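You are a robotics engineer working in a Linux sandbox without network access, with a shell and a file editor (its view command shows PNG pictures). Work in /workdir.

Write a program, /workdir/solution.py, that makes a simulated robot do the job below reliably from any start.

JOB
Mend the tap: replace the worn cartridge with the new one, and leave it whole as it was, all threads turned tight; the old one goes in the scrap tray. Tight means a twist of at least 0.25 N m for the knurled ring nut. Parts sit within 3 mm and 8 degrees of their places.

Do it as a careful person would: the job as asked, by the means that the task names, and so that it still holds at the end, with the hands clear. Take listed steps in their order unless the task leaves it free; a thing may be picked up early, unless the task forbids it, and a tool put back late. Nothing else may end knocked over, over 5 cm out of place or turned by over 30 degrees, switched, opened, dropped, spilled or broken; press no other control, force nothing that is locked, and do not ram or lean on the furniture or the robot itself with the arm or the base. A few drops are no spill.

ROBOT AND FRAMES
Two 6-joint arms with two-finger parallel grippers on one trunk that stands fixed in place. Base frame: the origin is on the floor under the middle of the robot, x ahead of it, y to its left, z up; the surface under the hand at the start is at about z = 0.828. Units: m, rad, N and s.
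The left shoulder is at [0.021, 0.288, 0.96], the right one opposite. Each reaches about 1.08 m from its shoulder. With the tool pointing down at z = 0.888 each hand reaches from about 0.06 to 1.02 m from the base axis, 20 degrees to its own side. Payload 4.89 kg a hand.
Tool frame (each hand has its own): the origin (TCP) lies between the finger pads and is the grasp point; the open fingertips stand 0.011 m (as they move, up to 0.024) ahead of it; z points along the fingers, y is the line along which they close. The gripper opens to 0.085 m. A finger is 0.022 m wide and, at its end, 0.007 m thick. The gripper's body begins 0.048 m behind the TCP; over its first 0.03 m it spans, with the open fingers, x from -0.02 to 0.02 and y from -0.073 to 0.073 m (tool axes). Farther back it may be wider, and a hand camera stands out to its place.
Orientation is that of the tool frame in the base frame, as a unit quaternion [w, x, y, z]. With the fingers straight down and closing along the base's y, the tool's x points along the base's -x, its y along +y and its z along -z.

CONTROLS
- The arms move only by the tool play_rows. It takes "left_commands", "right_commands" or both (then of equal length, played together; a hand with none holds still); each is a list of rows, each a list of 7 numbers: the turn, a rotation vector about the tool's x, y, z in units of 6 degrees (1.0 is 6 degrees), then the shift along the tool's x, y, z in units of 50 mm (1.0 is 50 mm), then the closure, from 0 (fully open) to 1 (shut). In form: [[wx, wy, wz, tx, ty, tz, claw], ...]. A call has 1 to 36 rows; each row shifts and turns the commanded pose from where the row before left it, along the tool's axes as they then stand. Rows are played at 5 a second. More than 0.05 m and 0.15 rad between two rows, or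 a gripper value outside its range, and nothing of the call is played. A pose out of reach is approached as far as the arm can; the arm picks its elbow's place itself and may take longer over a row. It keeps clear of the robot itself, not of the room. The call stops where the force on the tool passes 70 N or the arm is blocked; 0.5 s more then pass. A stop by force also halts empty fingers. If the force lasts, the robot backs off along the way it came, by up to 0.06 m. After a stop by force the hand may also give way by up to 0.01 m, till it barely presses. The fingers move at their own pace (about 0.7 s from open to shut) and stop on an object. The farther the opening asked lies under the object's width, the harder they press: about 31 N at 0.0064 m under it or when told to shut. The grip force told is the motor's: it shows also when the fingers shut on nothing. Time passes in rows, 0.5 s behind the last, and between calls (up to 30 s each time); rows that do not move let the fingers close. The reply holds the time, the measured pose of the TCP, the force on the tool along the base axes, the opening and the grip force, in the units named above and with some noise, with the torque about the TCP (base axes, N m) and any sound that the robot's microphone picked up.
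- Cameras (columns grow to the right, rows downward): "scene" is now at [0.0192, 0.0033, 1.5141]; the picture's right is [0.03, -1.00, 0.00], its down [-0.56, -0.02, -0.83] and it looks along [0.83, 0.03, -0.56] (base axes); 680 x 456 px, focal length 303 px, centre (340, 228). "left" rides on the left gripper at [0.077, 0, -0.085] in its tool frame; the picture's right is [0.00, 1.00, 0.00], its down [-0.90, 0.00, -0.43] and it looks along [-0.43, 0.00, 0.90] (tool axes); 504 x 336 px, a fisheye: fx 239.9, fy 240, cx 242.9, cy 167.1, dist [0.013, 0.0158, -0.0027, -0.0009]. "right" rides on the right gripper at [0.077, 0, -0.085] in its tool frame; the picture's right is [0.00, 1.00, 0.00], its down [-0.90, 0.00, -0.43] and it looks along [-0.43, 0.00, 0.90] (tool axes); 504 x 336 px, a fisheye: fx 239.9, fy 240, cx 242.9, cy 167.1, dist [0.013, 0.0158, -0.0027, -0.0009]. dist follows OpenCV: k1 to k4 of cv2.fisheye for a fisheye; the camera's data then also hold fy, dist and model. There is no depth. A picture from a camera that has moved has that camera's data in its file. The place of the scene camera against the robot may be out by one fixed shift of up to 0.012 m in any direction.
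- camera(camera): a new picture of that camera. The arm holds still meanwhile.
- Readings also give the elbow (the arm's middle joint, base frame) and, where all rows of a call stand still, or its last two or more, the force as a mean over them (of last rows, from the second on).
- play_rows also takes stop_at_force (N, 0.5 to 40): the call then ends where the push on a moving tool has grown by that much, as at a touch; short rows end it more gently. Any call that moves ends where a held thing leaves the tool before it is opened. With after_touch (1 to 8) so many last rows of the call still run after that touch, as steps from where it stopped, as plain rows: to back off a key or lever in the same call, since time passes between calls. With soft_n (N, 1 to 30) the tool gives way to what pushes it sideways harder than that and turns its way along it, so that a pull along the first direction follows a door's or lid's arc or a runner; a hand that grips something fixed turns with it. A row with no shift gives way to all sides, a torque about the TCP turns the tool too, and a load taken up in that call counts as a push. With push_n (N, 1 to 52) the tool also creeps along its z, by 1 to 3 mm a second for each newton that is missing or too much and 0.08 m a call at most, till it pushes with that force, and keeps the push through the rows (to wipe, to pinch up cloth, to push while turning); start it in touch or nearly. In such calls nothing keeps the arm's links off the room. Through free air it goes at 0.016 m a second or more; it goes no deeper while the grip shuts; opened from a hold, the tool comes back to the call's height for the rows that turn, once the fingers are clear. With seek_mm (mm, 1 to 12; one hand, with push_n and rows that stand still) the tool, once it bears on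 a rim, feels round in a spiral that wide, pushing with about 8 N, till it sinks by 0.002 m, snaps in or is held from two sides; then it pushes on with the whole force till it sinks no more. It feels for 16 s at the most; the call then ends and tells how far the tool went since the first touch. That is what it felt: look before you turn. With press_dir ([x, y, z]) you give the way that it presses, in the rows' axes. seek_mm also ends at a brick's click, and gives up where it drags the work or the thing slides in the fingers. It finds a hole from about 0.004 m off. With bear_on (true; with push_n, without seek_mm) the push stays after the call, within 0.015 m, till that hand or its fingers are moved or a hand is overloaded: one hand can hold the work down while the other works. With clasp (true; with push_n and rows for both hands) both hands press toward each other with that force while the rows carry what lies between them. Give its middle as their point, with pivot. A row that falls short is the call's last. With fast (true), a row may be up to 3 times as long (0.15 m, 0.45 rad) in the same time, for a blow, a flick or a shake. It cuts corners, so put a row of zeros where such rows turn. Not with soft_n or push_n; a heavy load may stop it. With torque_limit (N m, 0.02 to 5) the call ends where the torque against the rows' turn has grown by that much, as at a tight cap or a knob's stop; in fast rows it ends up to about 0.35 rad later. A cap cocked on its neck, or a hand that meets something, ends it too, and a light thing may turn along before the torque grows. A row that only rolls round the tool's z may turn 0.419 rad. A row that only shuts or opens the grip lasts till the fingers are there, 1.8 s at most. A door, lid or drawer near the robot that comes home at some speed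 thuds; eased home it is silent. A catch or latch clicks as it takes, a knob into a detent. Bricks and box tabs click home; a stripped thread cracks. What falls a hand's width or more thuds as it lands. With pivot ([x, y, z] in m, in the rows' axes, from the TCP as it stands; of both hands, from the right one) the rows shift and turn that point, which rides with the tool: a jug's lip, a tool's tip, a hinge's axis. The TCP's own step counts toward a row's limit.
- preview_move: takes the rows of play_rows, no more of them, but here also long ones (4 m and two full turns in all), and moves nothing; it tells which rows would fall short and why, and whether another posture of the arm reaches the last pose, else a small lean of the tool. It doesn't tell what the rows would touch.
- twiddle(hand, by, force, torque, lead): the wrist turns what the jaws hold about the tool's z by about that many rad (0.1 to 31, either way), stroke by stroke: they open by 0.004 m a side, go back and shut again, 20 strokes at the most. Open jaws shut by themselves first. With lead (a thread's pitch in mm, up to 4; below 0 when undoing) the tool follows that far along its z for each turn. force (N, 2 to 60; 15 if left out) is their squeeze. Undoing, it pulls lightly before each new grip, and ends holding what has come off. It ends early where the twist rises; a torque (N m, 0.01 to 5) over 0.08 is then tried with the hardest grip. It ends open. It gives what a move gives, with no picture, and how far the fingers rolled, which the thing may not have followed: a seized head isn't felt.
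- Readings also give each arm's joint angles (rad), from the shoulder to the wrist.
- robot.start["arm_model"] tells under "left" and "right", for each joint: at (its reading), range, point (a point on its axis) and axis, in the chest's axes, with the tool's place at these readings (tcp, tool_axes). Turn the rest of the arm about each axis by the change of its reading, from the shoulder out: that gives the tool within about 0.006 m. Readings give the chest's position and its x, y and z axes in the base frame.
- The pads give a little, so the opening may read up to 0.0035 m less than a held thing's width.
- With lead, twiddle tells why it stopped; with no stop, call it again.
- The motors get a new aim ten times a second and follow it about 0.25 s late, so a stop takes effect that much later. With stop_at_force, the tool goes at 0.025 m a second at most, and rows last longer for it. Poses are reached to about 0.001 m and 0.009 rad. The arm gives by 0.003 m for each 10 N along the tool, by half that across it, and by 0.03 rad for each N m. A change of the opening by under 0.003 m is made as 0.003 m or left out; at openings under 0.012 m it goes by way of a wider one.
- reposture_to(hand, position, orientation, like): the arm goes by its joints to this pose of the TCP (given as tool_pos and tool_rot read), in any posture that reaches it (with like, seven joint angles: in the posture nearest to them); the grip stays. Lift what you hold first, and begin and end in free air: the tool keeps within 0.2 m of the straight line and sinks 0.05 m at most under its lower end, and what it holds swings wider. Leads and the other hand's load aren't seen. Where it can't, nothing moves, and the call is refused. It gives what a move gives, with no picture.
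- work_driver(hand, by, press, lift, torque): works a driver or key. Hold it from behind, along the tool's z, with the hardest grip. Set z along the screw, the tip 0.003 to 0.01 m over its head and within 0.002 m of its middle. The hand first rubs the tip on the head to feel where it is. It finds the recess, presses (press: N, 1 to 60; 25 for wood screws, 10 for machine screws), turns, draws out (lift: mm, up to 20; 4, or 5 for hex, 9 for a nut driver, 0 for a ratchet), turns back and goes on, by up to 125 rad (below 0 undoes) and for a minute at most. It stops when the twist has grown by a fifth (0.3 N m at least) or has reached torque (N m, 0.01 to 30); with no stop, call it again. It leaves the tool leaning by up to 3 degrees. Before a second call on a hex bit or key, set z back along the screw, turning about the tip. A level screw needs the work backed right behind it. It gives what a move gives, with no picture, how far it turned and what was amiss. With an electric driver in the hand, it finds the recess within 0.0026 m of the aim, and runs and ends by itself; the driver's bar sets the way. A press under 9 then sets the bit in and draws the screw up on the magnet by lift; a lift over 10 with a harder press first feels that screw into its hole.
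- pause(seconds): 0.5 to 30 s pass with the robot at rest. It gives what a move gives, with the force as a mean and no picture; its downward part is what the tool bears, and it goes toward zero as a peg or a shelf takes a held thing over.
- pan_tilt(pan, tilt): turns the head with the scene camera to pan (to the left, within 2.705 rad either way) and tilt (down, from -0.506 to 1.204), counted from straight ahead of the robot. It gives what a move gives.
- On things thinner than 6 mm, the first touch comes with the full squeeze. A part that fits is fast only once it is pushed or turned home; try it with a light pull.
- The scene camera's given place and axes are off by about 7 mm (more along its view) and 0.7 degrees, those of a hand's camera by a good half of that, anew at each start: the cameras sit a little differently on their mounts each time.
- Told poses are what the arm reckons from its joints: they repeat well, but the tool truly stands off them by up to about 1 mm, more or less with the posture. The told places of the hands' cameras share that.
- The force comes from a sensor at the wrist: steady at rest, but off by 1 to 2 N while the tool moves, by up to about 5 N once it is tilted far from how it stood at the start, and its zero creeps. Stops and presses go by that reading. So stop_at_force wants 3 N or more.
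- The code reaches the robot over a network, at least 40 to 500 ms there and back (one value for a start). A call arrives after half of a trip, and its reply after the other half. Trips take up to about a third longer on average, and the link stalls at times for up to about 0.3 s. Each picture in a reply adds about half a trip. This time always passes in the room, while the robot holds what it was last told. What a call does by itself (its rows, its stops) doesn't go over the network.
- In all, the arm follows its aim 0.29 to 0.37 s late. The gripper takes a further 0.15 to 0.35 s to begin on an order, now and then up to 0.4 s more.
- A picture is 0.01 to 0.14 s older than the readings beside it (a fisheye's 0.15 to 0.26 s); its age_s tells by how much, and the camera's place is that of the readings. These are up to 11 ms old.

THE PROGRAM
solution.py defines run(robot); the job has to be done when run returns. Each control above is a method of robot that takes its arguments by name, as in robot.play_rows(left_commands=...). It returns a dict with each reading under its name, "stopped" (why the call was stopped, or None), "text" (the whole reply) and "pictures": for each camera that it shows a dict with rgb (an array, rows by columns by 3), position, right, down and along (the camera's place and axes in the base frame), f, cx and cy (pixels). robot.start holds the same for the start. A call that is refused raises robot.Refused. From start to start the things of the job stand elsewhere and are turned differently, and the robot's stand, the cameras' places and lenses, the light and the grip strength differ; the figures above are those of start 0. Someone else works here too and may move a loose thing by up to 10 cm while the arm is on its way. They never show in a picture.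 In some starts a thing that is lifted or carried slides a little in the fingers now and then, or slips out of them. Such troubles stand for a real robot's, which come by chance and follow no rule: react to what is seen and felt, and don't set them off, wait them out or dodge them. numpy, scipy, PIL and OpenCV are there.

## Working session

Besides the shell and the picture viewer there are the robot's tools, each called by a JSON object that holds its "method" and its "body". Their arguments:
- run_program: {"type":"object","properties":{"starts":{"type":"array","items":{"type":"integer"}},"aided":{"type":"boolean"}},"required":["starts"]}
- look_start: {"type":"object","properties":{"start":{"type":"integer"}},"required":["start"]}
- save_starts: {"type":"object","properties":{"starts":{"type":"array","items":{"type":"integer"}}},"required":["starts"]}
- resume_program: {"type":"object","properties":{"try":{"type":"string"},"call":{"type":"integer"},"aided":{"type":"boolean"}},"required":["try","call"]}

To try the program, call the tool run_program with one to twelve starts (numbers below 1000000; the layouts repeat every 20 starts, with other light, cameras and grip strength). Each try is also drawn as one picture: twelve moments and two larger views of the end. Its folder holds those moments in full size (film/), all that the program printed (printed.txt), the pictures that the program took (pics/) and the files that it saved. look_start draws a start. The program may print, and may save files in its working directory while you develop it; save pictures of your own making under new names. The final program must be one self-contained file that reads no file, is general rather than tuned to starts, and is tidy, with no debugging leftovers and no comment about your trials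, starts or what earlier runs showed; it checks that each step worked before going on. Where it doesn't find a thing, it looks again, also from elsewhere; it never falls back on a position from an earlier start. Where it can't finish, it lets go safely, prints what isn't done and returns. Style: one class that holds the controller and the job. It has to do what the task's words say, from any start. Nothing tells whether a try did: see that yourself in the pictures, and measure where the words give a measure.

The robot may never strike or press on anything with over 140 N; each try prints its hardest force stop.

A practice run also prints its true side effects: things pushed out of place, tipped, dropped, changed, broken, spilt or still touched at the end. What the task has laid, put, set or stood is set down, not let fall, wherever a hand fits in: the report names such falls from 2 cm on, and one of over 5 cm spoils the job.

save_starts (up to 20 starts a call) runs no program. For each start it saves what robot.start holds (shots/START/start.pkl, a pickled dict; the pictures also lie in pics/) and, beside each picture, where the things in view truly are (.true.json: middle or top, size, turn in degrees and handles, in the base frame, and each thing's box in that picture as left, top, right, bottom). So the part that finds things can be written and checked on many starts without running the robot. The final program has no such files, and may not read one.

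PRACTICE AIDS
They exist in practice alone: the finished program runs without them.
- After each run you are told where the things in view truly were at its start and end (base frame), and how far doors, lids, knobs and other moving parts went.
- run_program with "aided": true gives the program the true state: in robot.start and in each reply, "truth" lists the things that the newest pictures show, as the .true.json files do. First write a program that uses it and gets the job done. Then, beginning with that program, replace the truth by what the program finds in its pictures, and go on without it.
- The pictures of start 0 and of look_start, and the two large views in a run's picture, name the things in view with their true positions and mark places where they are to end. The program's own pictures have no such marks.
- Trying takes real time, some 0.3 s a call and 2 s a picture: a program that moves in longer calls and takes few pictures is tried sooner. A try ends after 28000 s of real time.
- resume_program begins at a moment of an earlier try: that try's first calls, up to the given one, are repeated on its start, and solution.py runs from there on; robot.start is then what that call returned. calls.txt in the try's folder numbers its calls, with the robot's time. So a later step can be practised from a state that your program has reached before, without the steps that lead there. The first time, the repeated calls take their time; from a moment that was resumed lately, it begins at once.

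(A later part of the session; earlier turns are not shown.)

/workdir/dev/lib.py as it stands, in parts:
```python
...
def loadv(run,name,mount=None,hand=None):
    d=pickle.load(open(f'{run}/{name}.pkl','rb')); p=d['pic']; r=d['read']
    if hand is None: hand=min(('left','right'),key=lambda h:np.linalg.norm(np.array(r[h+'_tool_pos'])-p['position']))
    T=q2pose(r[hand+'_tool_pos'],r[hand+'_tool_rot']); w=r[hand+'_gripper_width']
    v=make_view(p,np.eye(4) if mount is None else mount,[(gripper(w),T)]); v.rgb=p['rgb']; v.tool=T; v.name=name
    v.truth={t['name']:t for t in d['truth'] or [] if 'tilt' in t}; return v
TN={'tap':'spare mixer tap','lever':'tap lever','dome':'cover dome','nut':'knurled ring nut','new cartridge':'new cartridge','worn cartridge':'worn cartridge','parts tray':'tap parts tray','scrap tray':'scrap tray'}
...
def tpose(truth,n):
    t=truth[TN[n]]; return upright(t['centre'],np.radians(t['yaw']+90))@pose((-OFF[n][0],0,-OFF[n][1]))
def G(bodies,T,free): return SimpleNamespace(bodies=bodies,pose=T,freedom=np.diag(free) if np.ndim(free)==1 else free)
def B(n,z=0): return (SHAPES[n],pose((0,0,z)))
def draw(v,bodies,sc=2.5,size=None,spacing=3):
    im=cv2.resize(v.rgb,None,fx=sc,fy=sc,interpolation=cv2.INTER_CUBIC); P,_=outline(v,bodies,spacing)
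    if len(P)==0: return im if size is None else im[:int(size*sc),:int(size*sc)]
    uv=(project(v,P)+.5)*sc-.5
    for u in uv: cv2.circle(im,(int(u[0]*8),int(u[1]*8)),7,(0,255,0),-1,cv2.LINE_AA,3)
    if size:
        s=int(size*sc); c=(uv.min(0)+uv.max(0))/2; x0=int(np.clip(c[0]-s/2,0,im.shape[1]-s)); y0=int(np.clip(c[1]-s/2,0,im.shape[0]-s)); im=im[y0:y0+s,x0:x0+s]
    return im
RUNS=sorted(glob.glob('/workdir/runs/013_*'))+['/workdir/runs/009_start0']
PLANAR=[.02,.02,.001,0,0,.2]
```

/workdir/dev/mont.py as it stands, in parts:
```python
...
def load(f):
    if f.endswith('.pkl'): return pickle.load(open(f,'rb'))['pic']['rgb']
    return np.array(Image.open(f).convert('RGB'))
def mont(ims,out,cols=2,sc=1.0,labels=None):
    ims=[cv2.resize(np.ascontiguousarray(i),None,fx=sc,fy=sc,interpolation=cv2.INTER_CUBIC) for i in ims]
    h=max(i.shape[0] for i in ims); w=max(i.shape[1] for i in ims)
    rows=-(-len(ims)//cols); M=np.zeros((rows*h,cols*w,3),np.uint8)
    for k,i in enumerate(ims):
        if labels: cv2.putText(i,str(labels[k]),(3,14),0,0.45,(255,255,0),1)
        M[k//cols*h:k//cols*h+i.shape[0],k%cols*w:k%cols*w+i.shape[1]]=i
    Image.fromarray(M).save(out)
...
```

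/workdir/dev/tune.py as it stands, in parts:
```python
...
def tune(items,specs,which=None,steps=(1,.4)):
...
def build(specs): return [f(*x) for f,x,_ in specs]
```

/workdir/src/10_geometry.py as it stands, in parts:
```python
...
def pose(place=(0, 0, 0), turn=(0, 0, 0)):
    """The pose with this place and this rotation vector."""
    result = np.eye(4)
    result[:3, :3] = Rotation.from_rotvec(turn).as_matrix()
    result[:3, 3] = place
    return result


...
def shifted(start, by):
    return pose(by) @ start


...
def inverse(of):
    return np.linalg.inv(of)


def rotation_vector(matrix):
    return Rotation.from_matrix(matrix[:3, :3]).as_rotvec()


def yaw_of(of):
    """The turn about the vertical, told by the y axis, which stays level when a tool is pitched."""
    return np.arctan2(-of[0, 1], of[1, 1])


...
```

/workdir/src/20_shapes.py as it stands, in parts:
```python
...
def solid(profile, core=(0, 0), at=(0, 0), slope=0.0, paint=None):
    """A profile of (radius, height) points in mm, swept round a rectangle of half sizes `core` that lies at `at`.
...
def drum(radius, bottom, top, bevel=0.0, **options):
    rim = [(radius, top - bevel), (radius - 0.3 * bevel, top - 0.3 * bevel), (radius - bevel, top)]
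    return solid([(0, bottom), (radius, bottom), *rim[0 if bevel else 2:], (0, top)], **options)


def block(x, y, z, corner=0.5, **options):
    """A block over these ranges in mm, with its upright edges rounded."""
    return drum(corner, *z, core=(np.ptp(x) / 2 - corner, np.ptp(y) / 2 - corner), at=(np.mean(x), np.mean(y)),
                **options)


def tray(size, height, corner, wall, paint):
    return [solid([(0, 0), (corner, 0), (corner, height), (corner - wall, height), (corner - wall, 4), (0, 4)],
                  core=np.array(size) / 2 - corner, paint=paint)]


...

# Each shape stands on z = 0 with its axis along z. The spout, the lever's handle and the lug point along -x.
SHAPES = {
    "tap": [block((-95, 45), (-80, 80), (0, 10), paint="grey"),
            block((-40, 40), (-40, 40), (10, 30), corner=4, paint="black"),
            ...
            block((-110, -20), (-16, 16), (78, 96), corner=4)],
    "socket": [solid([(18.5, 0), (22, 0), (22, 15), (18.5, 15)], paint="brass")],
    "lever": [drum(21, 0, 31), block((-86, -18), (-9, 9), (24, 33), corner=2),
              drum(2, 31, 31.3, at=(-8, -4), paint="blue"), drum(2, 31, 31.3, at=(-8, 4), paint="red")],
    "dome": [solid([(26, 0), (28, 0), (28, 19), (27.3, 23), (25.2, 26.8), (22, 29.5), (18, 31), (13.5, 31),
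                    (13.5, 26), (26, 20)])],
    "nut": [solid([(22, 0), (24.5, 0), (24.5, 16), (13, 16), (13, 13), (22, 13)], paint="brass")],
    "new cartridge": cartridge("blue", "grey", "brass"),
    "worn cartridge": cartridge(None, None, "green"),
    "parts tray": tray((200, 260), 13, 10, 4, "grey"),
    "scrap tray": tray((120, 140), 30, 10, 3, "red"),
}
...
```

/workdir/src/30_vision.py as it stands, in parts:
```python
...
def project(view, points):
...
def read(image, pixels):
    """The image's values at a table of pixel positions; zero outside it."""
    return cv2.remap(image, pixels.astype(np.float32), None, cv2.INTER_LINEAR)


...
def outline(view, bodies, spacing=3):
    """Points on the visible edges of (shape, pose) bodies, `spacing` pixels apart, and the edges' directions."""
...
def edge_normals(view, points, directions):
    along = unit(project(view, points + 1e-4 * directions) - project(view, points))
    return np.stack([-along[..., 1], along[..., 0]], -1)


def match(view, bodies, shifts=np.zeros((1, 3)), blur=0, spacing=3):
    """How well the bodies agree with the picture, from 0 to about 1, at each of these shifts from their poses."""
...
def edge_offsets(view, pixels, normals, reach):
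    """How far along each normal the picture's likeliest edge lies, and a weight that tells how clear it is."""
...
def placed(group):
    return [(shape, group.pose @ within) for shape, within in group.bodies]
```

View /workdir/view/a.png

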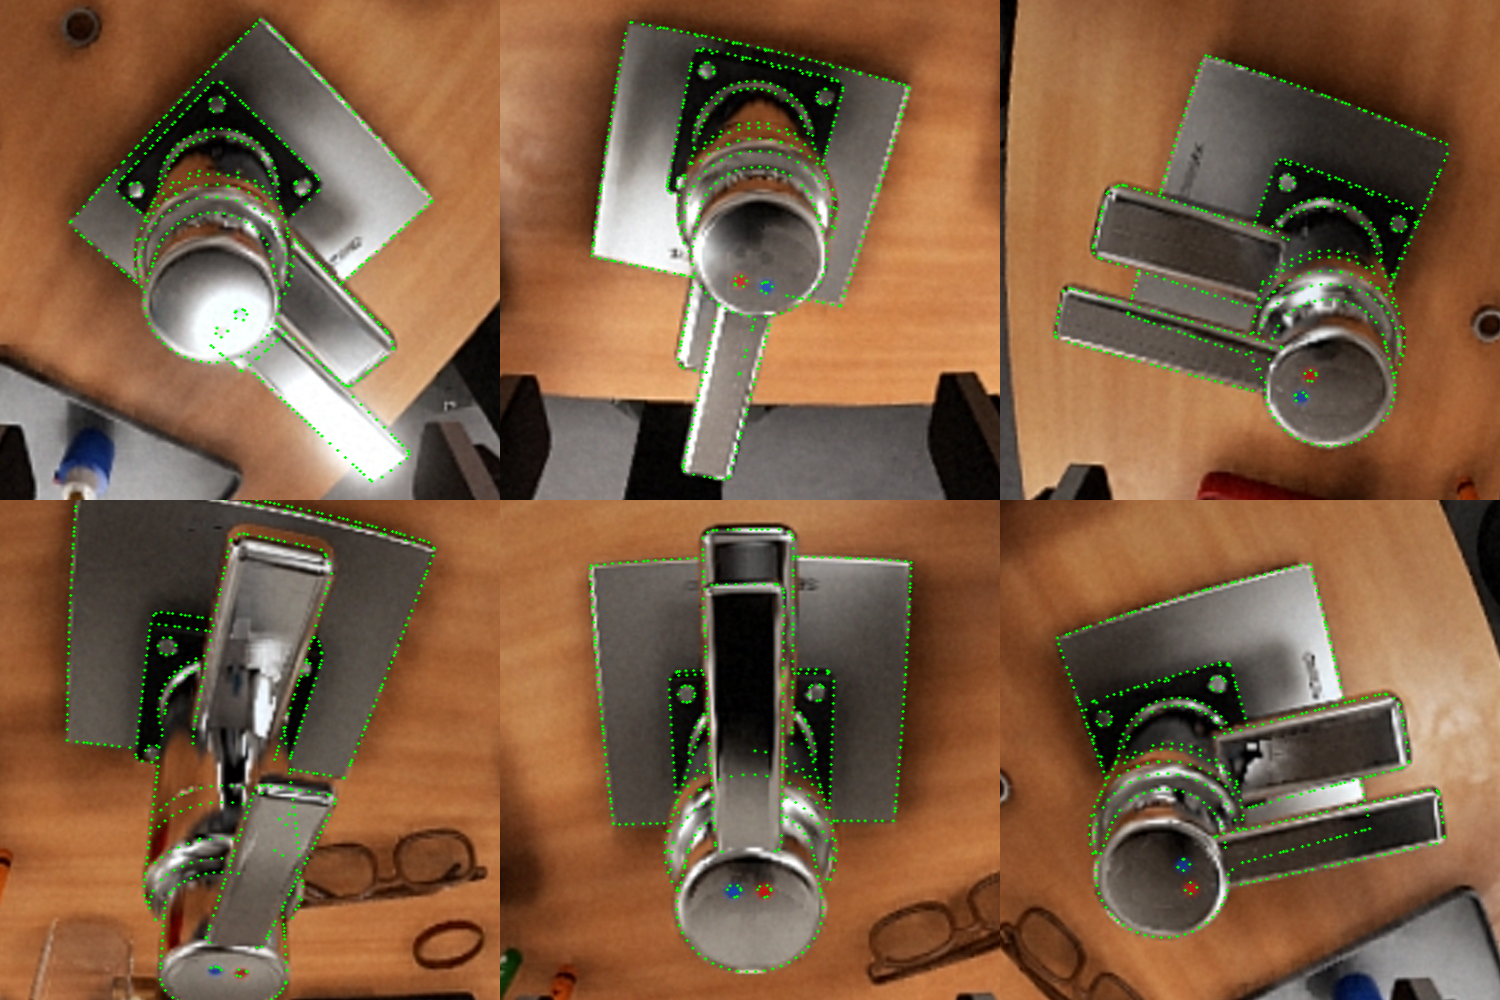

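```bash
cd /workdir && python - <<'E'
s=open('src/20_shapes.py').read()
a=s.index('    "tap": ['); b=s.index('    "socket"')
s=s[:a]+'''    "tap": [block((-97.4, 46), (-80.2, 80.2), (0, 10.2), paint="grey"),
            block((-40.2, 40.2), (-40.2, 40.2), (10.2, 28), corner=4, paint="black"),
            *[drum(3.9, 28, 32.5, at=(x, y)) for x in (-31.3, 31.3) for y in (-31.3, 31.3)],
            drum(31.4, 28, 34), drum(28, 34, 120),
            block((-104.7, -20), (-16, 16), (82, 98.5), corner=4, bevel=3)],
'''+s[b:]
a=s.index('    "lever": ['); b=s.index('    "dome"')
s=s[:a]+'''    "lever": [drum(20.4, 0, 29, bevel=1.6), block((-85.7, -18), (-8.6, 8.6), (18, 24.7), corner=2, bevel=1.5, slope=0.125),
              drum(1.8, 29, 29.5, at=(-8.1, -4), paint="blue"), drum(1.8, 29, 29.5, at=(-8.1, 4), paint="red")],
'''+s[b:]
s=s.replace('''[(26, 0), (28, 0), (28, 19), (27.3, 23), (25.2, 26.8), (22, 29.5), (18, 31), (13.5, 31),
                    (13.5, 26), (26, 20)]''','''[(26, 0), (28, 0), (28, 22), (27.3, 25), (25.2, 28), (22, 30.2), (18, 31), (13.5, 31),
                    (13.5, 26), (26, 20)]''')
open('src/20_shapes.py','w').write(s)
E
cat > dev/t3.py <<'E'
from tune import *
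M={}
def trayfree(): return [.02,.02,.001,0,0,.1]
for run in RUNS:
    V=[loadv(run,'cal%d'%i) for i in range(8)]; T0=tpose(V[0].truth,'tap')
    g=G([B('tap'),B('dome',.120),B('lever',.153)],T0.copy(),PLANAR)
    fit(V,[g],[.004]*3+[.007]*3,reaches=(8,6,4,3,2,2,2,1.5,1.5,1.5))
    m=inverse(V[0].told)@V[0].pose; print(m[:3,3]/MM,rotation_vector(m)/MM,(g.pose-T0)[:3,3]/MM,'%.1f'%np.degrees(yaw_of(g.pose)-yaw_of(T0)),flush=True)
    M[run]=dict(left=m,err=(g.pose-T0)[:3,3])
    try: V=[loadv(run,n) for n in ('rcal0','rcal1','rcal2','r_old','r_scrap0')]
    except FileNotFoundError: continue
    g=G([B('tap'),B('socket',.120),B('worn cartridge',.100)],tpose(V[0].truth,'tap'),PLANAR); T0=g.pose.copy()
    fit(V,[g],[.004]*3+[.007]*3,reaches=(8,6,4,3,2,2,2,1.5,1.5,1.5))
    m=inverse(V[0].told)@V[0].pose; print('   R',m[:3,3]/MM,rotation_vector(m)/MM,(g.pose-T0)[:3,3]/MM,'%.1f'%np.degrees(yaw_of(g.pose)-yaw_of(T0)),flush=True)
    M[run]['right']=m
pickle.dump(M,open('dev/mounts.pkl','wb'))
run=RUNS[0]; ims=[]
for n,obj,size in [('s_dome','dome',150),('dome_fetch','dome',150),('dome_up','dome',150),('s_nut','nut',150),('nut_fetch','nut',150),('nut_up','nut',150),('new1_0','new cartridge',150),('new_held1','new cartridge',150),('lever_parked','lever',150),('s_old','worn cartridge',150),('tray0','parts tray',220),('cal3','scrap tray',150)]:
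    v=loadv(run,n,M[run]['left']); g=G([B(obj)],tpose(v.truth,obj),[.003,.003,.001,0,0,.02]); T0=g.pose.copy(); fit([v],[g]); print(n,(g.pose-T0)[:3,3]/MM-M[run]['err']/MM,match(v,placed(g)))
    ims.append(draw(v,placed(g),375/size,size))
mont(ims,'view/a.png',4)
E
time python dev/t3.py
```

```text
[ 1.25 -3.3   2.07] [-10.02  -1.08  -0.82] [-0.42  0.05  0.06] 0.7
   R [ 5.99  1.18 -3.56] [-1.03  3.42  4.07] [ 1.44  1.19 -0.2 ] 0.2
[-0.74 -2.46 -0.81] [-5.77  4.72  7.43] [ 0.01 -1.61 -0.17] -0.2
   R [-1.94 -0.25 -1.66] [-3.55  2.44  3.42] [-0.01  0.79 -0.6 ] 0.0
[ 0.15 -0.19  0.99] [-9.79  1.3   0.14] [-0.73 -0.33 -0.32] 0.1
   R [ 0.76 -2.33 -0.09] [-1.07 -2.19 -4.84] [-0.01 -0.05 -1.13] 0.0
[ 2.22 -1.09 -6.35] [-1.88  4.21  0.88] [-1.5   0.32 -0.36] 0.0
   R [-0.18 -3.36  0.03] [-3.9  -7.38 -1.42] [-0.61 -0.36 -0.86] 0.5
[-0.02 -1.56  4.44] [-0.66  7.19  7.18] [ 0.1   0.17 -0.13] 0.1
   R [ 3.74  0.52 -2.  ] [-7.07 -7.66  4.29] [-0.08 -1.55 -0.37] -0.1
[ 2.62 -2.66 -8.13] [-0.71  4.25 11.57] [-0.02 -0.95 -0.12] -0.3
   R [ 1.5  -1.87 -3.09] [ 2.42 -3.41  5.31] [ 0.28  1.14 -0.73] 0.3
[ 4.18  1.42 -4.08] [-2.96  3.24 -0.04] [ 0.46  0.55 -0.8 ] -0.3
   R [ 3.05  0.48 -3.34] [-8.07 -4.02  1.19] [-1.64  0.39 -0.26] -0.2
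s_dome [1.32 0.38 0.33] [0.56]
dome_fetch [0.62 0.03 0.55] [0.68]
dome_up [-0.69 -0.6   2.56] [0.57]
s_nut [ 0.46 -0.15  0.16] [0.31]
nut_fetch [ 0.41 -0.44 -1.24] [0.76]
nut_up [ 0.42 -0.3   0.79] [0.41]
new1_0 [ 1.09  0.08 -0.56] [0.62]
new_held1 [ 1.24  0.19 -0.78] [0.53]
lever_parked [ 1.15 -0.08 -1.52] [0.77]
s_old [ 0.86  0.59 -0.84] [0.48]
tray0 [ 1.85 -1.66 -1.31] [0.82]
cal3 [ 1.78 -2.89 -1.35] [0.71]
real	0m53.235s
user	0m51.743s
sys	0m0.488s
```

View /workdir/view/a.png

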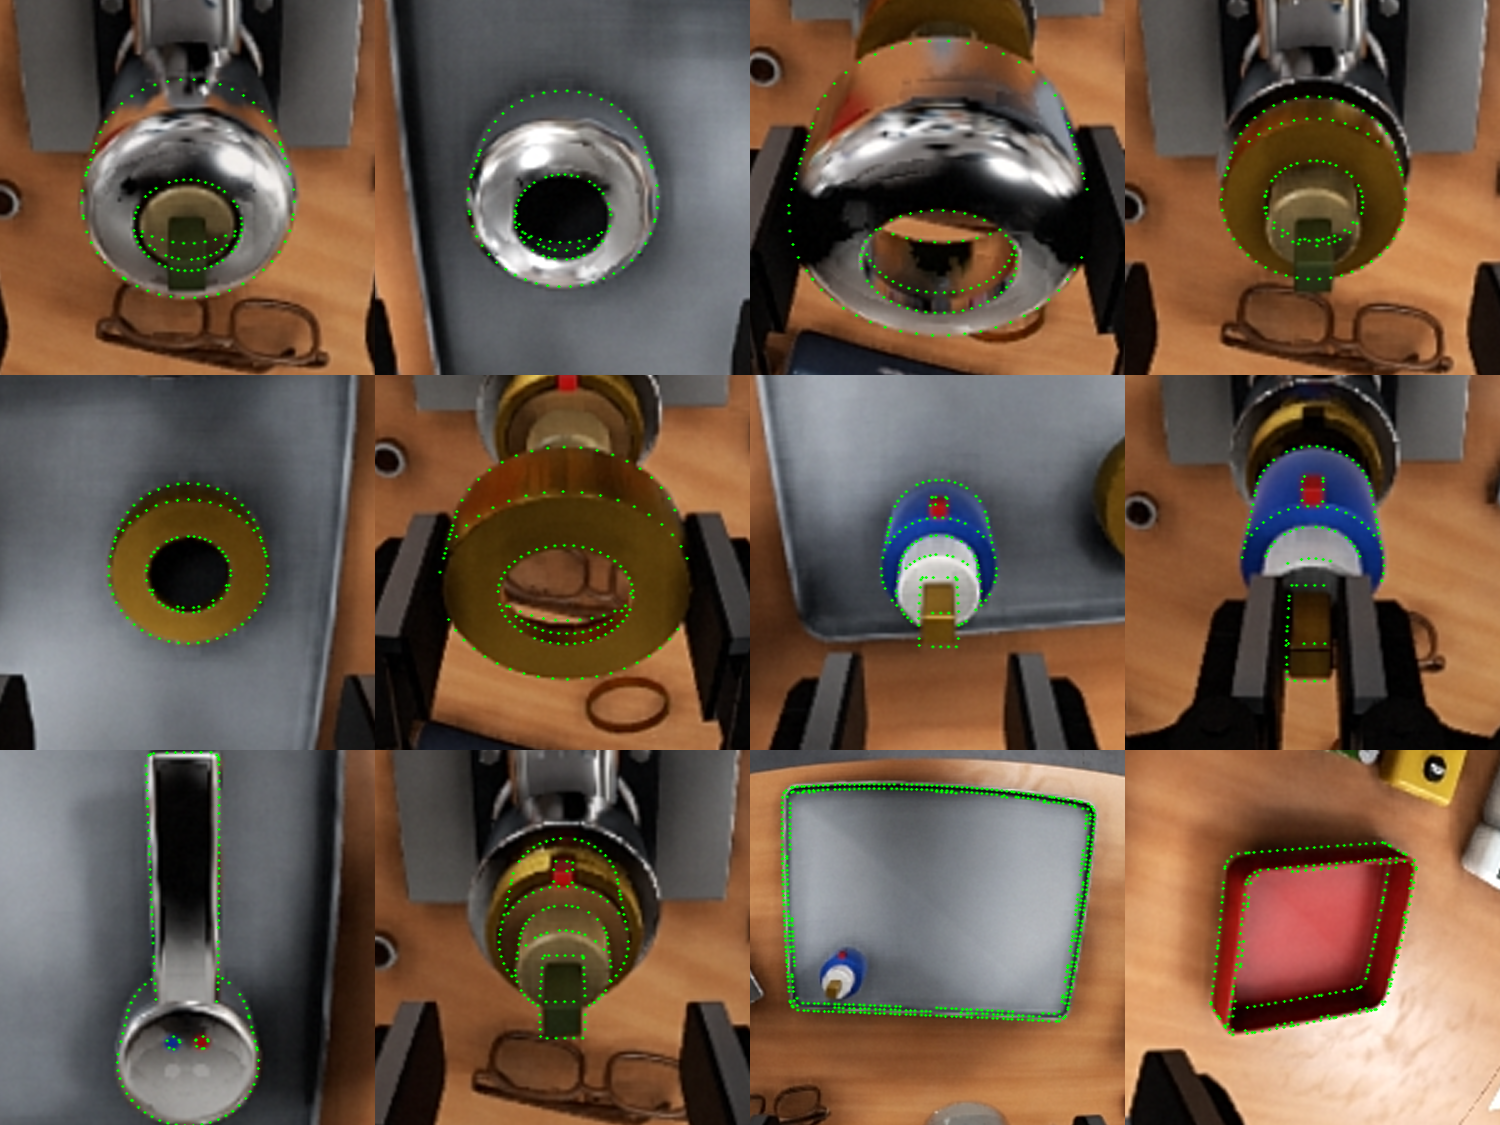

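```bash
cd /workdir && cat > dev/t4.py <<'E'
from tune import *
import os
M=pickle.load(open('dev/mounts.pkl','rb'))
cart=lambda:[(lambda r,h:drum(r,0,h),[17.5,38],[]),(lambda r,h,bv:drum(r,38,h,bevel=bv),[12,52,1],[]),(lambda w,h:block((-w,w),(-w,w),(52,h)),[4.6,72],[]),(lambda a,w,b,h:block((a,-17),(-w,w),(b,h)),[-20.5,2.5,28,35],[])]
S={'nut':([(lambda r,q,h,t:solid([(22,0),(r,0),(r,h),(q,h),(q,t),(22,t)]),[24.5,13,16,13],[])],['nut_fetch','nut_parked','nut_up','nut_held1','nut_held0','nut_over']),
 'dome':([(lambda r,a,r1,r2,r3,h,q,t:solid([(26,0),(r,0),(r,a),(r1,a+(h-a)*.35),(r2,a+(h-a)*.68),(r3,a+(h-a)*.9),(18,h),(q,h),(q,t),(26,20)]),[28,22,27.3,25.2,22,31,13.5,26],[])],['dome_fetch','dome_parked','dome_up','dome_held1','dome_held0','dome_over']),
 'new cartridge':(cart(),['new0','new1_0','new_held0','new_held1','lever_parked','s_nut','dome_parked','nut_parked']),
 'lever':([(lambda r,h,bv:drum(r,0,h,bevel=bv),[20.4,29,1.6],[]),(lambda a,w,b,h,s,bv:block((a,-18),(-w,w),(b-s*.86,h-s*.86),corner=2,slope=s/100,bevel=bv),[-85.7,8.6,28.7,35.4,12.5,1.5],[2]),(lambda r,h,x,y:drum(r,h-.3,h,at=(x,-y)),[1.8,29.5,-8.1,4],[]),(lambda r,h,x,y:drum(r,h-.3,h,at=(x,y)),[1.8,29.5,-8.1,4],[])],['lever_parked','lever_fetch','lever_up','lever_held1','lever_grip','dome_parked','nut_parked']),
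 'socket':([(lambda r,q,h:solid([(q,0),(r,0),(r,h),(q,h)]),[22,18.5,15],[])],['s_empty','s_empty2']),
 'parts tray':([(lambda a,b,h,c,w,f,t:solid([(0,0),(c-t,0),(c,h),(c-w,h),(c-w-f,4),(0,4)],core=(a-c,b-c)),[100,130,13,10,4,1,0],[])],['tray0','cal0','cal3','cal6','cal7']),
 'scrap tray':([(lambda a,b,h,c,w,f,t:solid([(0,0),(c-t,0),(c,h),(c-w,h),(c-w-f,4),(0,4)],core=(a-c,b-c)),[60,70,30,10,3,1,0],[])],['cal0','cal3','cal4','cal5','cal6','cal7'])}
for obj in sys.argv[1:]:
    specs,names=S[obj]; data=[]
    for run in RUNS:
        for n in names:
            if not os.path.exists(f'{run}/{n}.pkl'): continue
            v=loadv(run,n,M[run]['left']); o='tap' if obj=='socket' else obj
            if TN[o] not in v.truth or v.truth[TN[o]]['tilt']>1: continue
            T0=shifted(tpose(v.truth,o),M[run]['err']+[0,0,.12*(obj=='socket')]); data.append((v,G(None,T0.copy(),[.003,.003,.0,0,0,.02]),T0))
    for it in range(4):
        for v,g,T0 in data: g.bodies=[(build(specs),np.eye(4))]; fit([v],[g],reaches=(3,2,1.5))
        E=np.array([(inverse(v.tool)[:3,:3]@(g.pose-T0)[:3,3])/MM for v,g,T0 in data]); print(obj,len(data),'tool-frame err mean',E.mean(0),'sd',E.std(0))
        if it<3: tune([(v,g.pose,[]) for v,g,_ in data],specs,steps=[(1,.4),(.5,.2),(.2,)][it])
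    for n in names: print(' ',n,E[[v.name==n for v,_,_ in data]].mean(0),end='')
    print()
E
(python dev/t4.py nut dome 'parts tray' socket > /tmp/o1 2>&1 &  python dev/t4.py 'new cartridge' lever 'scrap tray' > /tmp/o2 2>&1; wait); cat /tmp/o1 /tmp/o2
```

```text
nut 37 tool-frame err mean [-0.48  0.16 -0.  ] sd [0.74 0.44 0.  ]
0 [24.1, 12.6, 16, 14] 0.429->0.493
nut 37 tool-frame err mean [-0.53  0.26 -0.  ] sd [0.82 0.41 0.  ]
0 [24.1, 12.6, 16, 14.2] 0.529->0.533
nut 37 tool-frame err mean [-0.54  0.26 -0.  ] sd [0.83 0.41 0.  ]
0 [24.1, 12.6, 16, 14.2] 0.534->0.534
nut 37 tool-frame err mean [-0.54  0.26 -0.  ] sd [0.83 0.41 0.  ]
  nut_fetch [ 0.23  0.4  -0.  ]  nut_parked [ 0.3   0.43 -0.  ]  nut_up [-1.29  0.21 -0.  ]  nut_held1 [-0.95  0.14 -0.  ]  nut_held0 [-0.71  0.09 -0.  ]  nut_over [-0.7   0.28 -0.  ]
dome 39 tool-frame err mean [-0.34  0.32 -0.  ] sd [0.85 0.47 0.  ]
0 [28.6, 22, 27.3, 25.2, 23, 31, 13.5, 23] 0.362->0.383
dome 39 tool-frame err mean [-0.62  0.3  -0.  ] sd [0.81 0.54 0.  ]
0 [29.1, 20.7, 27.5, 25.2, 22.8, 31.5, 13.7, 22.7] 0.414->0.457
dome 39 tool-frame err mean [-0.62  0.27 -0.  ] sd [0.82 0.49 0.  ]
0 [29.3, 20.9, 27.3, 25.2, 23.0, 31.5, 13.7, 22.9] 0.514->0.520
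dome 39 tool-frame err mean [-0.63  0.26 -0.  ] sd [0.81 0.48 0.  ]
  dome_fetch [0.12 0.34 0.  ]  dome_parked [ 0.05  0.43 -0.  ]  dome_up [-1.44  0.08 -0.01]  dome_held1 [-1.21 -0.03 -0.  ]  dome_held0 [-0.68  0.27  0.  ]  dome_over [-0.61  0.46 -0.  ]
parts tray 34 tool-frame err mean [-1.1   0.27 -0.11] sd [1.03 1.38 0.29]
0 [100, 130, 12, 11.8, 1, 3, 0.4] 0.530->0.616
parts tray 34 tool-frame err mean [-1.    0.77 -0.11] sd [1.25 1.48 0.29]
0 [100, 130.2, 11.5, 12.8, 0.3, 3.5, 0.4] 0.668->0.682
parts tray 34 tool-frame err mean [-1.05  0.92 -0.11] sd [1.28 1.7  0.3 ]
0 [99.8, 130.4, 11.3, 13.2, 0.1, 3.5, 0.2] 0.687->0.691
parts tray 34 tool-frame err mean [-1.02  0.9  -0.11] sd [1.3  1.83 0.3 ]
  tray0 [-1.7  -0.29  0.02]  cal0 [-1.16  1.45 -0.  ]  cal3 [ 0.91 -1.66 -0.  ]  cal6 [-1.71  2.65 -0.59]  cal7 [-1.46  2.4   0.03]
socket 14 tool-frame err mean [-0.64  0.02 -0.  ] sd [0.24 0.28 0.  ]
0 [21.6, 18.5, 14.4] 0.468->0.536
socket 14 tool-frame err mean [-0.72  0.   -0.  ] sd [0.26 0.26 0.  ]
0 [21.6, 18.3, 14.6] 0.548->0.573
socket 14 tool-frame err mean [-0.66  0.02 -0.  ] sd [0.25 0.26 0.  ]
0 [21.6, 18.3, 14.6] 0.577->0.577
socket 14 tool-frame err mean [-0.66  0.02 -0.  ] sd [0.25 0.26 0.  ]
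  s_empty [-0.72  0.15 -0.  ]  s_empty2 [-0.6  -0.11  0.  ]
new cartridge 56 tool-frame err mean [-0.6  0.  -0. ] sd [1.11 1.14 0.01]
0 [17.5, 37] 0.433->0.463
1 [12, 52.4, 1] 0.736->0.738
2 [4.0, 72.2] 0.364->0.530
3 [-20.5, 2.5, 28.8, 37] 0.579->0.617
new cartridge 56 tool-frame err mean [-0.63  0.01 -0.  ] sd [1.13 1.16 0.01]
0 [17.3, 36.5] 0.462->0.469
1 [12, 52.4, 1.2] 0.742->0.743
2 [4.0, 72.2] 0.569->0.569
3 [-21.0, 2.5, 29.3, 36.5] 0.608->0.653
new cartridge 56 tool-frame err mean [-0.66 -0.03 -0.  ] sd [1.17 1.26 0.01]
0 [17.3, 36.5] 0.479->0.479
1 [12, 52.2, 1.2] 0.738->0.739
2 [4.0, 72.2] 0.541->0.541
3 [-21.0, 2.5, 29.1, 36.5] 0.657->0.657
new cartridge 56 tool-frame err mean [-0.73 -0.05 -0.  ] sd [1.22 1.35 0.01]
  new0 [ 0.03 -0.03 -0.  ]  new1_0 [-0.39 -0.1  -0.  ]  new_held0 [-0.45 -0.11 -0.  ]  new_held1 [-0.93  0.04 -0.  ]  lever_parked [ 0.46 -2.49  0.  ]  s_nut [0.09 1.95 0.  ]  dome_parked [-2.78  0.99 -0.01]  nut_parked [-1.89 -0.63  0.  ]
lever 47 tool-frame err mean [ 0.36  0.33 -0.  ] sd [0.65 0.52 0.  ]
0 [20.4, 29.4, 2.6] 0.455->0.476
1 [-84.7, 8.6, 28.7, 35.0, 12.1, 1.5] 0.524->0.531
2 [1.8, 29.5, -8.1, 4] 0.693->0.693
3 [1.8, 29.5, -8.1, 4] 0.726->0.726
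lever 47 tool-frame err mean [0.35 0.37 0.  ] sd [0.64 0.55 0.  ]
0 [20.4, 29.2, 2.4] 0.480->0.483
1 [-84.7, 8.6, 28.7, 35.0, 11.6, 1.5] 0.549->0.554
2 [1.8, 29.7, -8.1, 4] 0.727->0.740
3 [1.8, 29.7, -8.1, 4] 0.756->0.763
lever 47 tool-frame err mean [0.38 0.37 0.  ] sd [0.64 0.56 0.  ]
0 [20.4, 29.2, 2.4] 0.488->0.488
1 [-84.7, 8.6, 28.7, 35.0, 11.4, 1.5] 0.554->0.555
2 [1.8, 29.7, -8.1, 4] 0.752->0.752
3 [1.8, 29.7, -8.1, 4] 0.775->0.775
lever 47 tool-frame err mean [0.39 0.37 0.  ] sd [0.64 0.56 0.  ]
  lever_parked [0.37 0.16 0.  ]  lever_fetch [0.36 0.27 0.  ]  lever_up [0.02 0.29 0.  ]  lever_held1 [-0.09  0.09  0.  ]  lever_grip [0.05 0.37 0.  ]  dome_parked [0.77 0.97 0.  ]  nut_parked [ 1.16  0.4  -0.  ]
scrap tray 42 tool-frame err mean [-0.32  0.01 -0.05] sd [1.22 1.28 0.31]
0 [59.6, 69.4, 29.6, 11.6, 1.2, 2.4, 1.8] 0.391->0.469
scrap tray 42 tool-frame err mean [-0.33 -0.14 -0.07] sd [1.08 1.26 0.31]
0 [59.3, 69.4, 29.6, 11.1, 0.9, 3.1, 2.0] 0.499->0.512
scrap tray 42 tool-frame err mean [-0.42 -0.14 -0.08] sd [1.06 1.2  0.3 ]
0 [59.1, 69.4, 29.6, 11.1, 0.9, 3.3, 2.0] 0.519->0.523
scrap tray 42 tool-frame err mean [-0.44 -0.13 -0.06] sd [1.04 1.2  0.28]
  cal0 [-0.71 -0.25  0.  ]  cal3 [0.71 1.83 0.  ]  cal4 [-1.34 -0.2   0.  ]  cal5 [ 0.05 -0.42 -0.02]  cal6 [-0.94 -0.7  -0.34]  cal7 [-0.42 -1.05 -0.01]
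```

```bash
cd /workdir && python - <<'E'
s=open('src/20_shapes.py').read()
a=s.index('def tray('); b=s.index('# Each shape')
s=s[:a]+'''def tray(size, height, corner, draft, paint):
    return [solid([(0, 0), (corner - draft, 0), (corner, height), (corner - 1, height), (corner - 4, 4), (0, 4)],
                  core=np.array(size) / 2 - corner, paint=paint)]


def cartridge(body, neck, stem):
    return [drum(17.4, 0, 36.5, paint=body), drum(12, 36.5, 52.2, bevel=1.2, paint=neck),
            block((-4, 4), (-4, 4), (52.2, 72.2), paint=stem), block((-21, -17), (-2.5, 2.5), (29, 36.5), paint="red")]


'''+s[b:]
a=s.index('    "socket": ['); b=s.index('    "new cartridge"')
s=s[:a]+'''    "socket": [solid([(18.3, 0), (21.6, 0), (21.6, 14.6), (18.3, 14.6)], paint="brass")],
    "lever": [drum(20.4, 0, 29.2, bevel=2.4),
              block((-84.7, -18), (-8.6, 8.6), (18.8, 25.2), corner=2, bevel=1.5, slope=0.115),
              drum(1.8, 29.2, 29.7, at=(-8.1, -4), paint="blue"), drum(1.8, 29.2, 29.7, at=(-8.1, 4), paint="red")],
    "dome": [solid([(26, 0), (28.4, 0), (28.4, 21), (27.4, 24.6), (25.2, 28.1), (23, 30.4), (18, 31.3), (13.6, 31.3),
                    (13.6, 23), (26, 20)])],
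    "nut": [solid([(22, 0), (24.1, 0), (24.1, 16), (12.6, 16), (12.6, 14), (22, 14)], paint="brass")],
'''+s[b:]
s=s.replace('tray((200, 260), 13, 10, 4, "grey")','tray((200, 260), 11.5, 13, 0.3, "grey")').replace('tray((120, 140), 30, 10, 3, "red")','tray((118.5, 138.8), 29.6, 11, 2, "red")')
open('src/20_shapes.py','w').write(s)
E
cat > dev/t5.py <<'E'
from tune import *
M=pickle.load(open('dev/mounts.pkl','rb'))
names=['tap','parts tray','scrap tray','new cartridge']
for run in RUNS[int(sys.argv[1]):int(sys.argv[2])]:
  for fs in (1,1.005):
    V=[loadv(run,n,M[run]['left']) for n in ['cal%d'%i for i in range(8)]+['tray0']]
    tr={}
    for v in V: tr.update(v.truth); v.focal=v.focal*fs
    gs=[G([B('tap'),B('dome',.120),B('lever',.153)] if n=='tap' else [B(n)],tpose(tr,n),[.02,.02,.002,0,0,.1]) for n in names]; T0=[g.pose.copy() for g in gs]
    fit(V,gs,[.004]*3+[.007]*3,reaches=(4,3,3,2,2,2,1.5,1.5,1.5))
    m=inverse(V[0].told)@V[0].pose
    sc=[]
    for g in gs:
        a=[]
        for v in V:
            P,D=outline(v,placed(g))
            if len(P): o,w=edge_offsets(v,project(v,P),edge_normals(v,P,D),2); a.append(w*np.exp(-o**2/2/.6**2))
        sc.append(np.concatenate(a).mean())
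    print(fs,m[:3,3]/MM,rotation_vector(m)/MM,*[np.round((g.pose-t)[:3,3]/MM,1) for g,t in zip(gs,T0)],np.round(np.array(sc)*100,1),flush=True)
E
(python dev/t5.py 0 4 > /tmp/o1 2>&1 &  python dev/t5.py 4 7 > /tmp/o2 2>&1; wait); cat /tmp/o1 /tmp/o2
```

```text
1 [ 1.6  -3.3   3.44] [-8.44 -2.47  0.88] [-0.4 -0.  -0.5] [ 0.8  0.9 -0.5] [ 0.7 -0.3 -1.3] [0.1 0.9 0.6] [57.1 67.5 56.2 60.9]
1.005 [ 1.54 -3.4   1.46] [-8.58 -2.33  0.84] [-0.4  0.  -0.5] [ 0.8  1.  -0.9] [ 0.8 -0.3 -1.7] [0.1 1.1 0.4] [57.  68.2 55.9 60. ]
1 [-0.26 -1.95 -0.24] [-3.36  2.79  7.74] [-0.1 -1.6  0.1] [ 1.1 -0.  -0.6] [ 0.9 -2.5 -1. ] [-0.3 -0.4  0. ] [49.3 61.1 47.2 48.3]
1.005 [-0.36 -1.79 -2.03] [-2.87  3.06  7.33] [-0.1 -1.7  0.3] [ 1.1  0.  -1.2] [ 1.1 -2.5 -1.5] [-0.4 -0.5  0.1] [49.5 60.2 46.4 48.1]
1 [0.32 0.3  2.14] [-7.18  0.85  0.24] [-0.8 -0.3 -0.3] [ 0.8  0.5 -0.5] [ 0.3 -1.7 -1.1] [-0.8  0.2  0.1] [58.6 63.5 50.4 54. ]
1.005 [0.26 0.25 0.39] [-7.19  1.    0.14] [-0.8 -0.4 -0.4] [ 0.9  0.6 -0.8] [ 0.3 -1.7 -1.4] [-0.8  0.3 -0. ] [58.9 63.5 50.6 53.5]
1 [ 2.77 -0.39 -4.79] [ 1.57  2.58 -0.76] [-1.5  0.3 -0.8] [-0.2  1.4 -1. ] [-1.6 -1.3 -1.3] [-2.1  0.9 -0.3] [51.  61.8 50.5 55.8]
1.005 [ 2.64 -0.23 -6.85] [ 1.89  2.96 -0.84] [-1.5  0.3 -0.6] [-0.1  1.4 -1.3] [-1.5 -1.1 -1.4] [-2.2  1.2 -0.5] [50.9 61.3 51.2 54.8]
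1 [ 0.13 -1.08  5.05] [1.37 6.72 7.28] [0.1 0.2 0.1] [ 0.7  1.5 -0.1] [ 0.8 -0.3  0.2] [-1.3  1.7  0.4] [54.8 61.4 46.4 57.7]
1.005 [ 0.03 -1.19  3.28] [1.26 7.07 7.05] [0.  0.2 0.1] [ 0.7  1.7 -0.9] [ 1.  -0.4 -0.4] [-1.4  1.9  0.2] [54.8 59.2 46.4 57.7]
1 [ 2.64 -2.42 -7.4 ] [0.8  4.46 8.19] [-0.  -0.9 -0.2] [1.6 0.8 0. ] [ 0.2 -1.5 -0.3] [ 0.5  1.2 -0.7] [55.7 67.1 50.5 60.3]
1.005 [ 2.53 -2.49 -9.33] [0.74 4.87 7.85] [-0.  -1.  -0.2] [ 1.6  0.9 -0.5] [ 0.4 -1.8 -0.9] [ 0.4  1.3 -0.9] [55.4 66.3 49.9 60.4]
1 [ 4.24  1.73 -3.23] [-1.25  3.01  0.04] [ 0.4  0.5 -0.9] [ 1.8  2.7 -0.6] [ 0.8 -0.  -1.3] [-0.2  0.9  0.5] [59.  66.7 54.6 56.9]
1.005 [ 4.16  1.87 -5.03] [-0.68  3.29 -0.1 ] [ 0.4  0.5 -0.8] [ 1.9  2.8 -1.2] [ 0.8 -0.2 -1.9] [-0.2  0.8  0.4] [59.  66.1 54.5 57.3]
```

```bash
cd /workdir && cat > dev/t6.py <<'E'
from tune import *
import os
np.set_printoptions(precision=1)
M=pickle.load(open('dev/mounts.pkl','rb'))
names=['tap','parts tray','scrap tray','new cartridge']
Z={'socket':.120,'worn cartridge':.100,'new cartridge':.100,'nut':.125,'dome':.120,'lever':.153}
ST={'s_dome':['dome','worn cartridge'],'s_nut':['nut','worn cartridge'],'s_nut2':['nut','worn cartridge'],'s_old':['socket','worn cartridge'],'s_empty':['socket'],'s_empty2':['socket'],'s_new':['socket','new cartridge'],'s_nutnew':['nut','new cartridge'],'s_domenew':['dome','new cartridge'],'s_end':['dome','lever']}
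HELD={'lever_grip':'lever','lever_up':'lever','lever_held1':'lever','dome_grip':'dome','dome_up':'dome','dome_held1':'dome','nut_up':'nut','nut_held1':'nut','new_held0':'new cartridge','new_held1':'new cartridge'}
def held_free(tool,T,sig):
    R=tool[:3,:3]; arm=T[:3,3]-(tool[:3,3]+.015*R[:,2]); F=np.zeros((6,6)); F[:3,:3]=R; F[3:,3:]=R; F[:3,3:]=np.cross(R.T,arm).T
    return F*sig
out={};E1={};E2={}
for run in RUNS:
    V=[loadv(run,n,M[run]['left']) for n in ['cal%d'%i for i in range(8)]+['tray0']]
    tr={}
    for v in V: tr.update(v.truth)
    gs=[G([B('tap'),B('dome',.120),B('lever',.153)] if n=='tap' else [B(n)],tpose(tr,n),[.02,.02,.001,0,0,.1]) for n in names]; T0=gs[0].pose.copy()
    fit(V,gs,[.004]*3+[.007]*3,reaches=(3,2,2,1.5,1.5))
    m=inverse(V[0].told)@V[0].pose; T=gs[0].pose; M[run]['left']=m; M[run]['err']=(T-T0)[:3,3]; M[run]['tap']=T
    for n,parts in ST.items():
        if not os.path.exists(f'{run}/{n}.pkl'): continue
        v=loadv(run,n,m); g=G([B('tap')]+[B(p,Z[p]) for p in parts],T.copy(),[.005,.005,0,0,0,.05]); fit([v],[g])
        E1.setdefault(n,[]).append(np.r_[v.tool[:3,:3].T@(g.pose-T)[:3,3]/MM,np.degrees(yaw_of(g.pose)-yaw_of(T)),10*match(v,placed(g))])
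    for n,p in HELD.items():
        if not os.path.exists(f'{run}/{n}.pkl'): continue
        v=loadv(run,n,m); T1=shifted(tpose(v.truth,p),M[run]['err']*[0,0,1]); g=G([B(p)],T1.copy(),held_free(v.tool,T1,[.003,.0005,.003,.01,.06,.06*(p in('lever','new cartridge'))])); fit([v],[g])
        R=v.tool[:3,:3]; E2.setdefault(n,[]).append(np.r_[R.T@((g.pose-T1)[:3,3]-M[run]['err']*[1,1,0])/MM,(R.T@(g.pose[:3,3]-v.tool[:3,3]))[1]/MM,np.degrees(R.T@rotation_vector(g.pose@inverse(T1))),v.truth[TN[p]]['tilt'],10*match(v,placed(g))])
pickle.dump(M,open('dev/mounts.pkl','wb'))
for E in (E1,E2):
    for n,e in E.items(): e=np.array(e); print(n,len(e),'mean',e.mean(0),'sd',e.std(0),'minq %.2f'%(e[:,-1].min()/10))
E
time python dev/t6.py
```

```text
s_dome 7 mean [-0.2  0.2 -0.   0.1  6.8] sd [0.2 0.2 0.  0.2 0.2] minq 0.63
s_nut 7 mean [-0.1  0.1  0.   0.1  5.5] sd [0.1 0.2 0.  0.3 0.6] minq 0.47
s_nut2 7 mean [-0.3  0.  -0.   0.2  5.9] sd [0.2 0.3 0.  0.2 0.3] minq 0.55
s_old 7 mean [-0.4  0.1  0.   0.2  5.9] sd [0.2 0.2 0.  0.3 0.4] minq 0.52
s_empty 7 mean [-0.5  0.2 -0.   0.1  6. ] sd [0.1 0.2 0.  0.1 0.3] minq 0.56
s_empty2 7 mean [-0.2  0.1  0.  -0.1  6. ] sd [0.2 0.2 0.  0.1 0.3] minq 0.55
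s_new 7 mean [-0.5  0.   0.   0.1  6.4] sd [0.2 0.1 0.  0.3 0.4] minq 0.58
s_nutnew 6 mean [-0.2  0.1 -0.  -0.   6. ] sd [0.2 0.2 0.  0.2 0.4] minq 0.53
s_domenew 6 mean [-0.2  0.1 -0.   0.1  6.6] sd [0.3 0.2 0.  0.2 0.3] minq 0.59
s_end 6 mean [ 0.1  0.1  0.  -0.1  6.8] sd [0.2 0.2 0.  0.2 0.3] minq 0.63
lever_grip 7 mean [-0.4  0.3  0.7 -0.1  0.1 -0.6 -0.1  0.3  5.1] sd [0.7 0.4 0.8 0.5 0.1 1.8 0.3 0.5 1.2] minq 0.24
lever_up 7 mean [-0.3  0.3  0.6 -0.1  0.1 -0.4 -0.2  0.1  5.2] sd [0.6 0.4 0.7 0.5 0.1 1.6 0.3 0.3 1. ] minq 0.29
lever_held1 6 mean [ 0.1  0.2  0.4  0.3 -0.   0.7  0.1  0.2  5.6] sd [0.6 0.5 0.5 0.6 0.2 0.8 0.5 0.4 0.6] minq 0.49
dome_grip 7 mean [-0.   0.3 -0.4  0.1  0.   3.2 -0.   0.   4.2] sd [0.3 0.4 0.5 0.3 0.1 1.9 0.  0.  0.4] minq 0.35
dome_up 7 mean [-0.   0.3 -1.2  0.1  0.   0.4 -0.   0.   5.7] sd [0.5 0.5 0.4 0.4 0.1 0.2 0.  0.  0.4] minq 0.49
dome_held1 6 mean [ 0.3  0.  -1.1  0.2  0.1  0.8  0.   0.7  5.8] sd [0.3 0.3 0.3 0.4 0.2 0.3 0.  0.5 0.2] minq 0.54
nut_up 7 mean [-0.4  0.3 -0.7  0.   0.2  0.9 -0.   0.1  3.6] sd [1.2 0.5 1.2 0.4 0.1 0.9 0.  0.3 0.6] minq 0.27
nut_held1 7 mean [ 0.5  0.2 -1.2  0.2  0.1  1.3 -0.  13.1  3.3] sd [ 0.5  0.4  0.8  0.6  0.1  0.4  0.  31.4  1.1] minq 0.08
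new_held0 7 mean [-1.1  0.2 -0.2  0.5 -0.2 -0.3 -0.6  0.4  4.4] sd [0.4 0.4 0.5 0.5 0.3 0.6 0.7 0.5 0.6] minq 0.37
new_held1 7 mean [-1.5  0.1 -0.   0.2  0.  -0.1  0.2  0.3  5.6] sd [0.2 0.6 0.4 0.7 0.2 0.3 0.3 0.5 0.3] minq 0.52
real	0m53.934s
user	0m55.375s
sys	0m0.541s
```

```bash
cd /workdir && cat > dev/t7.py <<'E'
from tune import *
M=pickle.load(open('dev/mounts.pkl','rb')); ims=[]
for run in (RUNS[0],RUNS[4]):
  for n,p,size in [('new_held1','new cartridge',100),('nut_held1','nut',125),('dome_held1','dome',140)]:
    v=loadv(run,n,M[run]['left']); T=shifted(tpose(v.truth,p),M[run]['err']); ims.append(draw(v,[(SHAPES[p],T)],500/size,size,5))
mont(ims,'view/a.png',3)
E
python dev/t7.py
```

```text
(no output)
```

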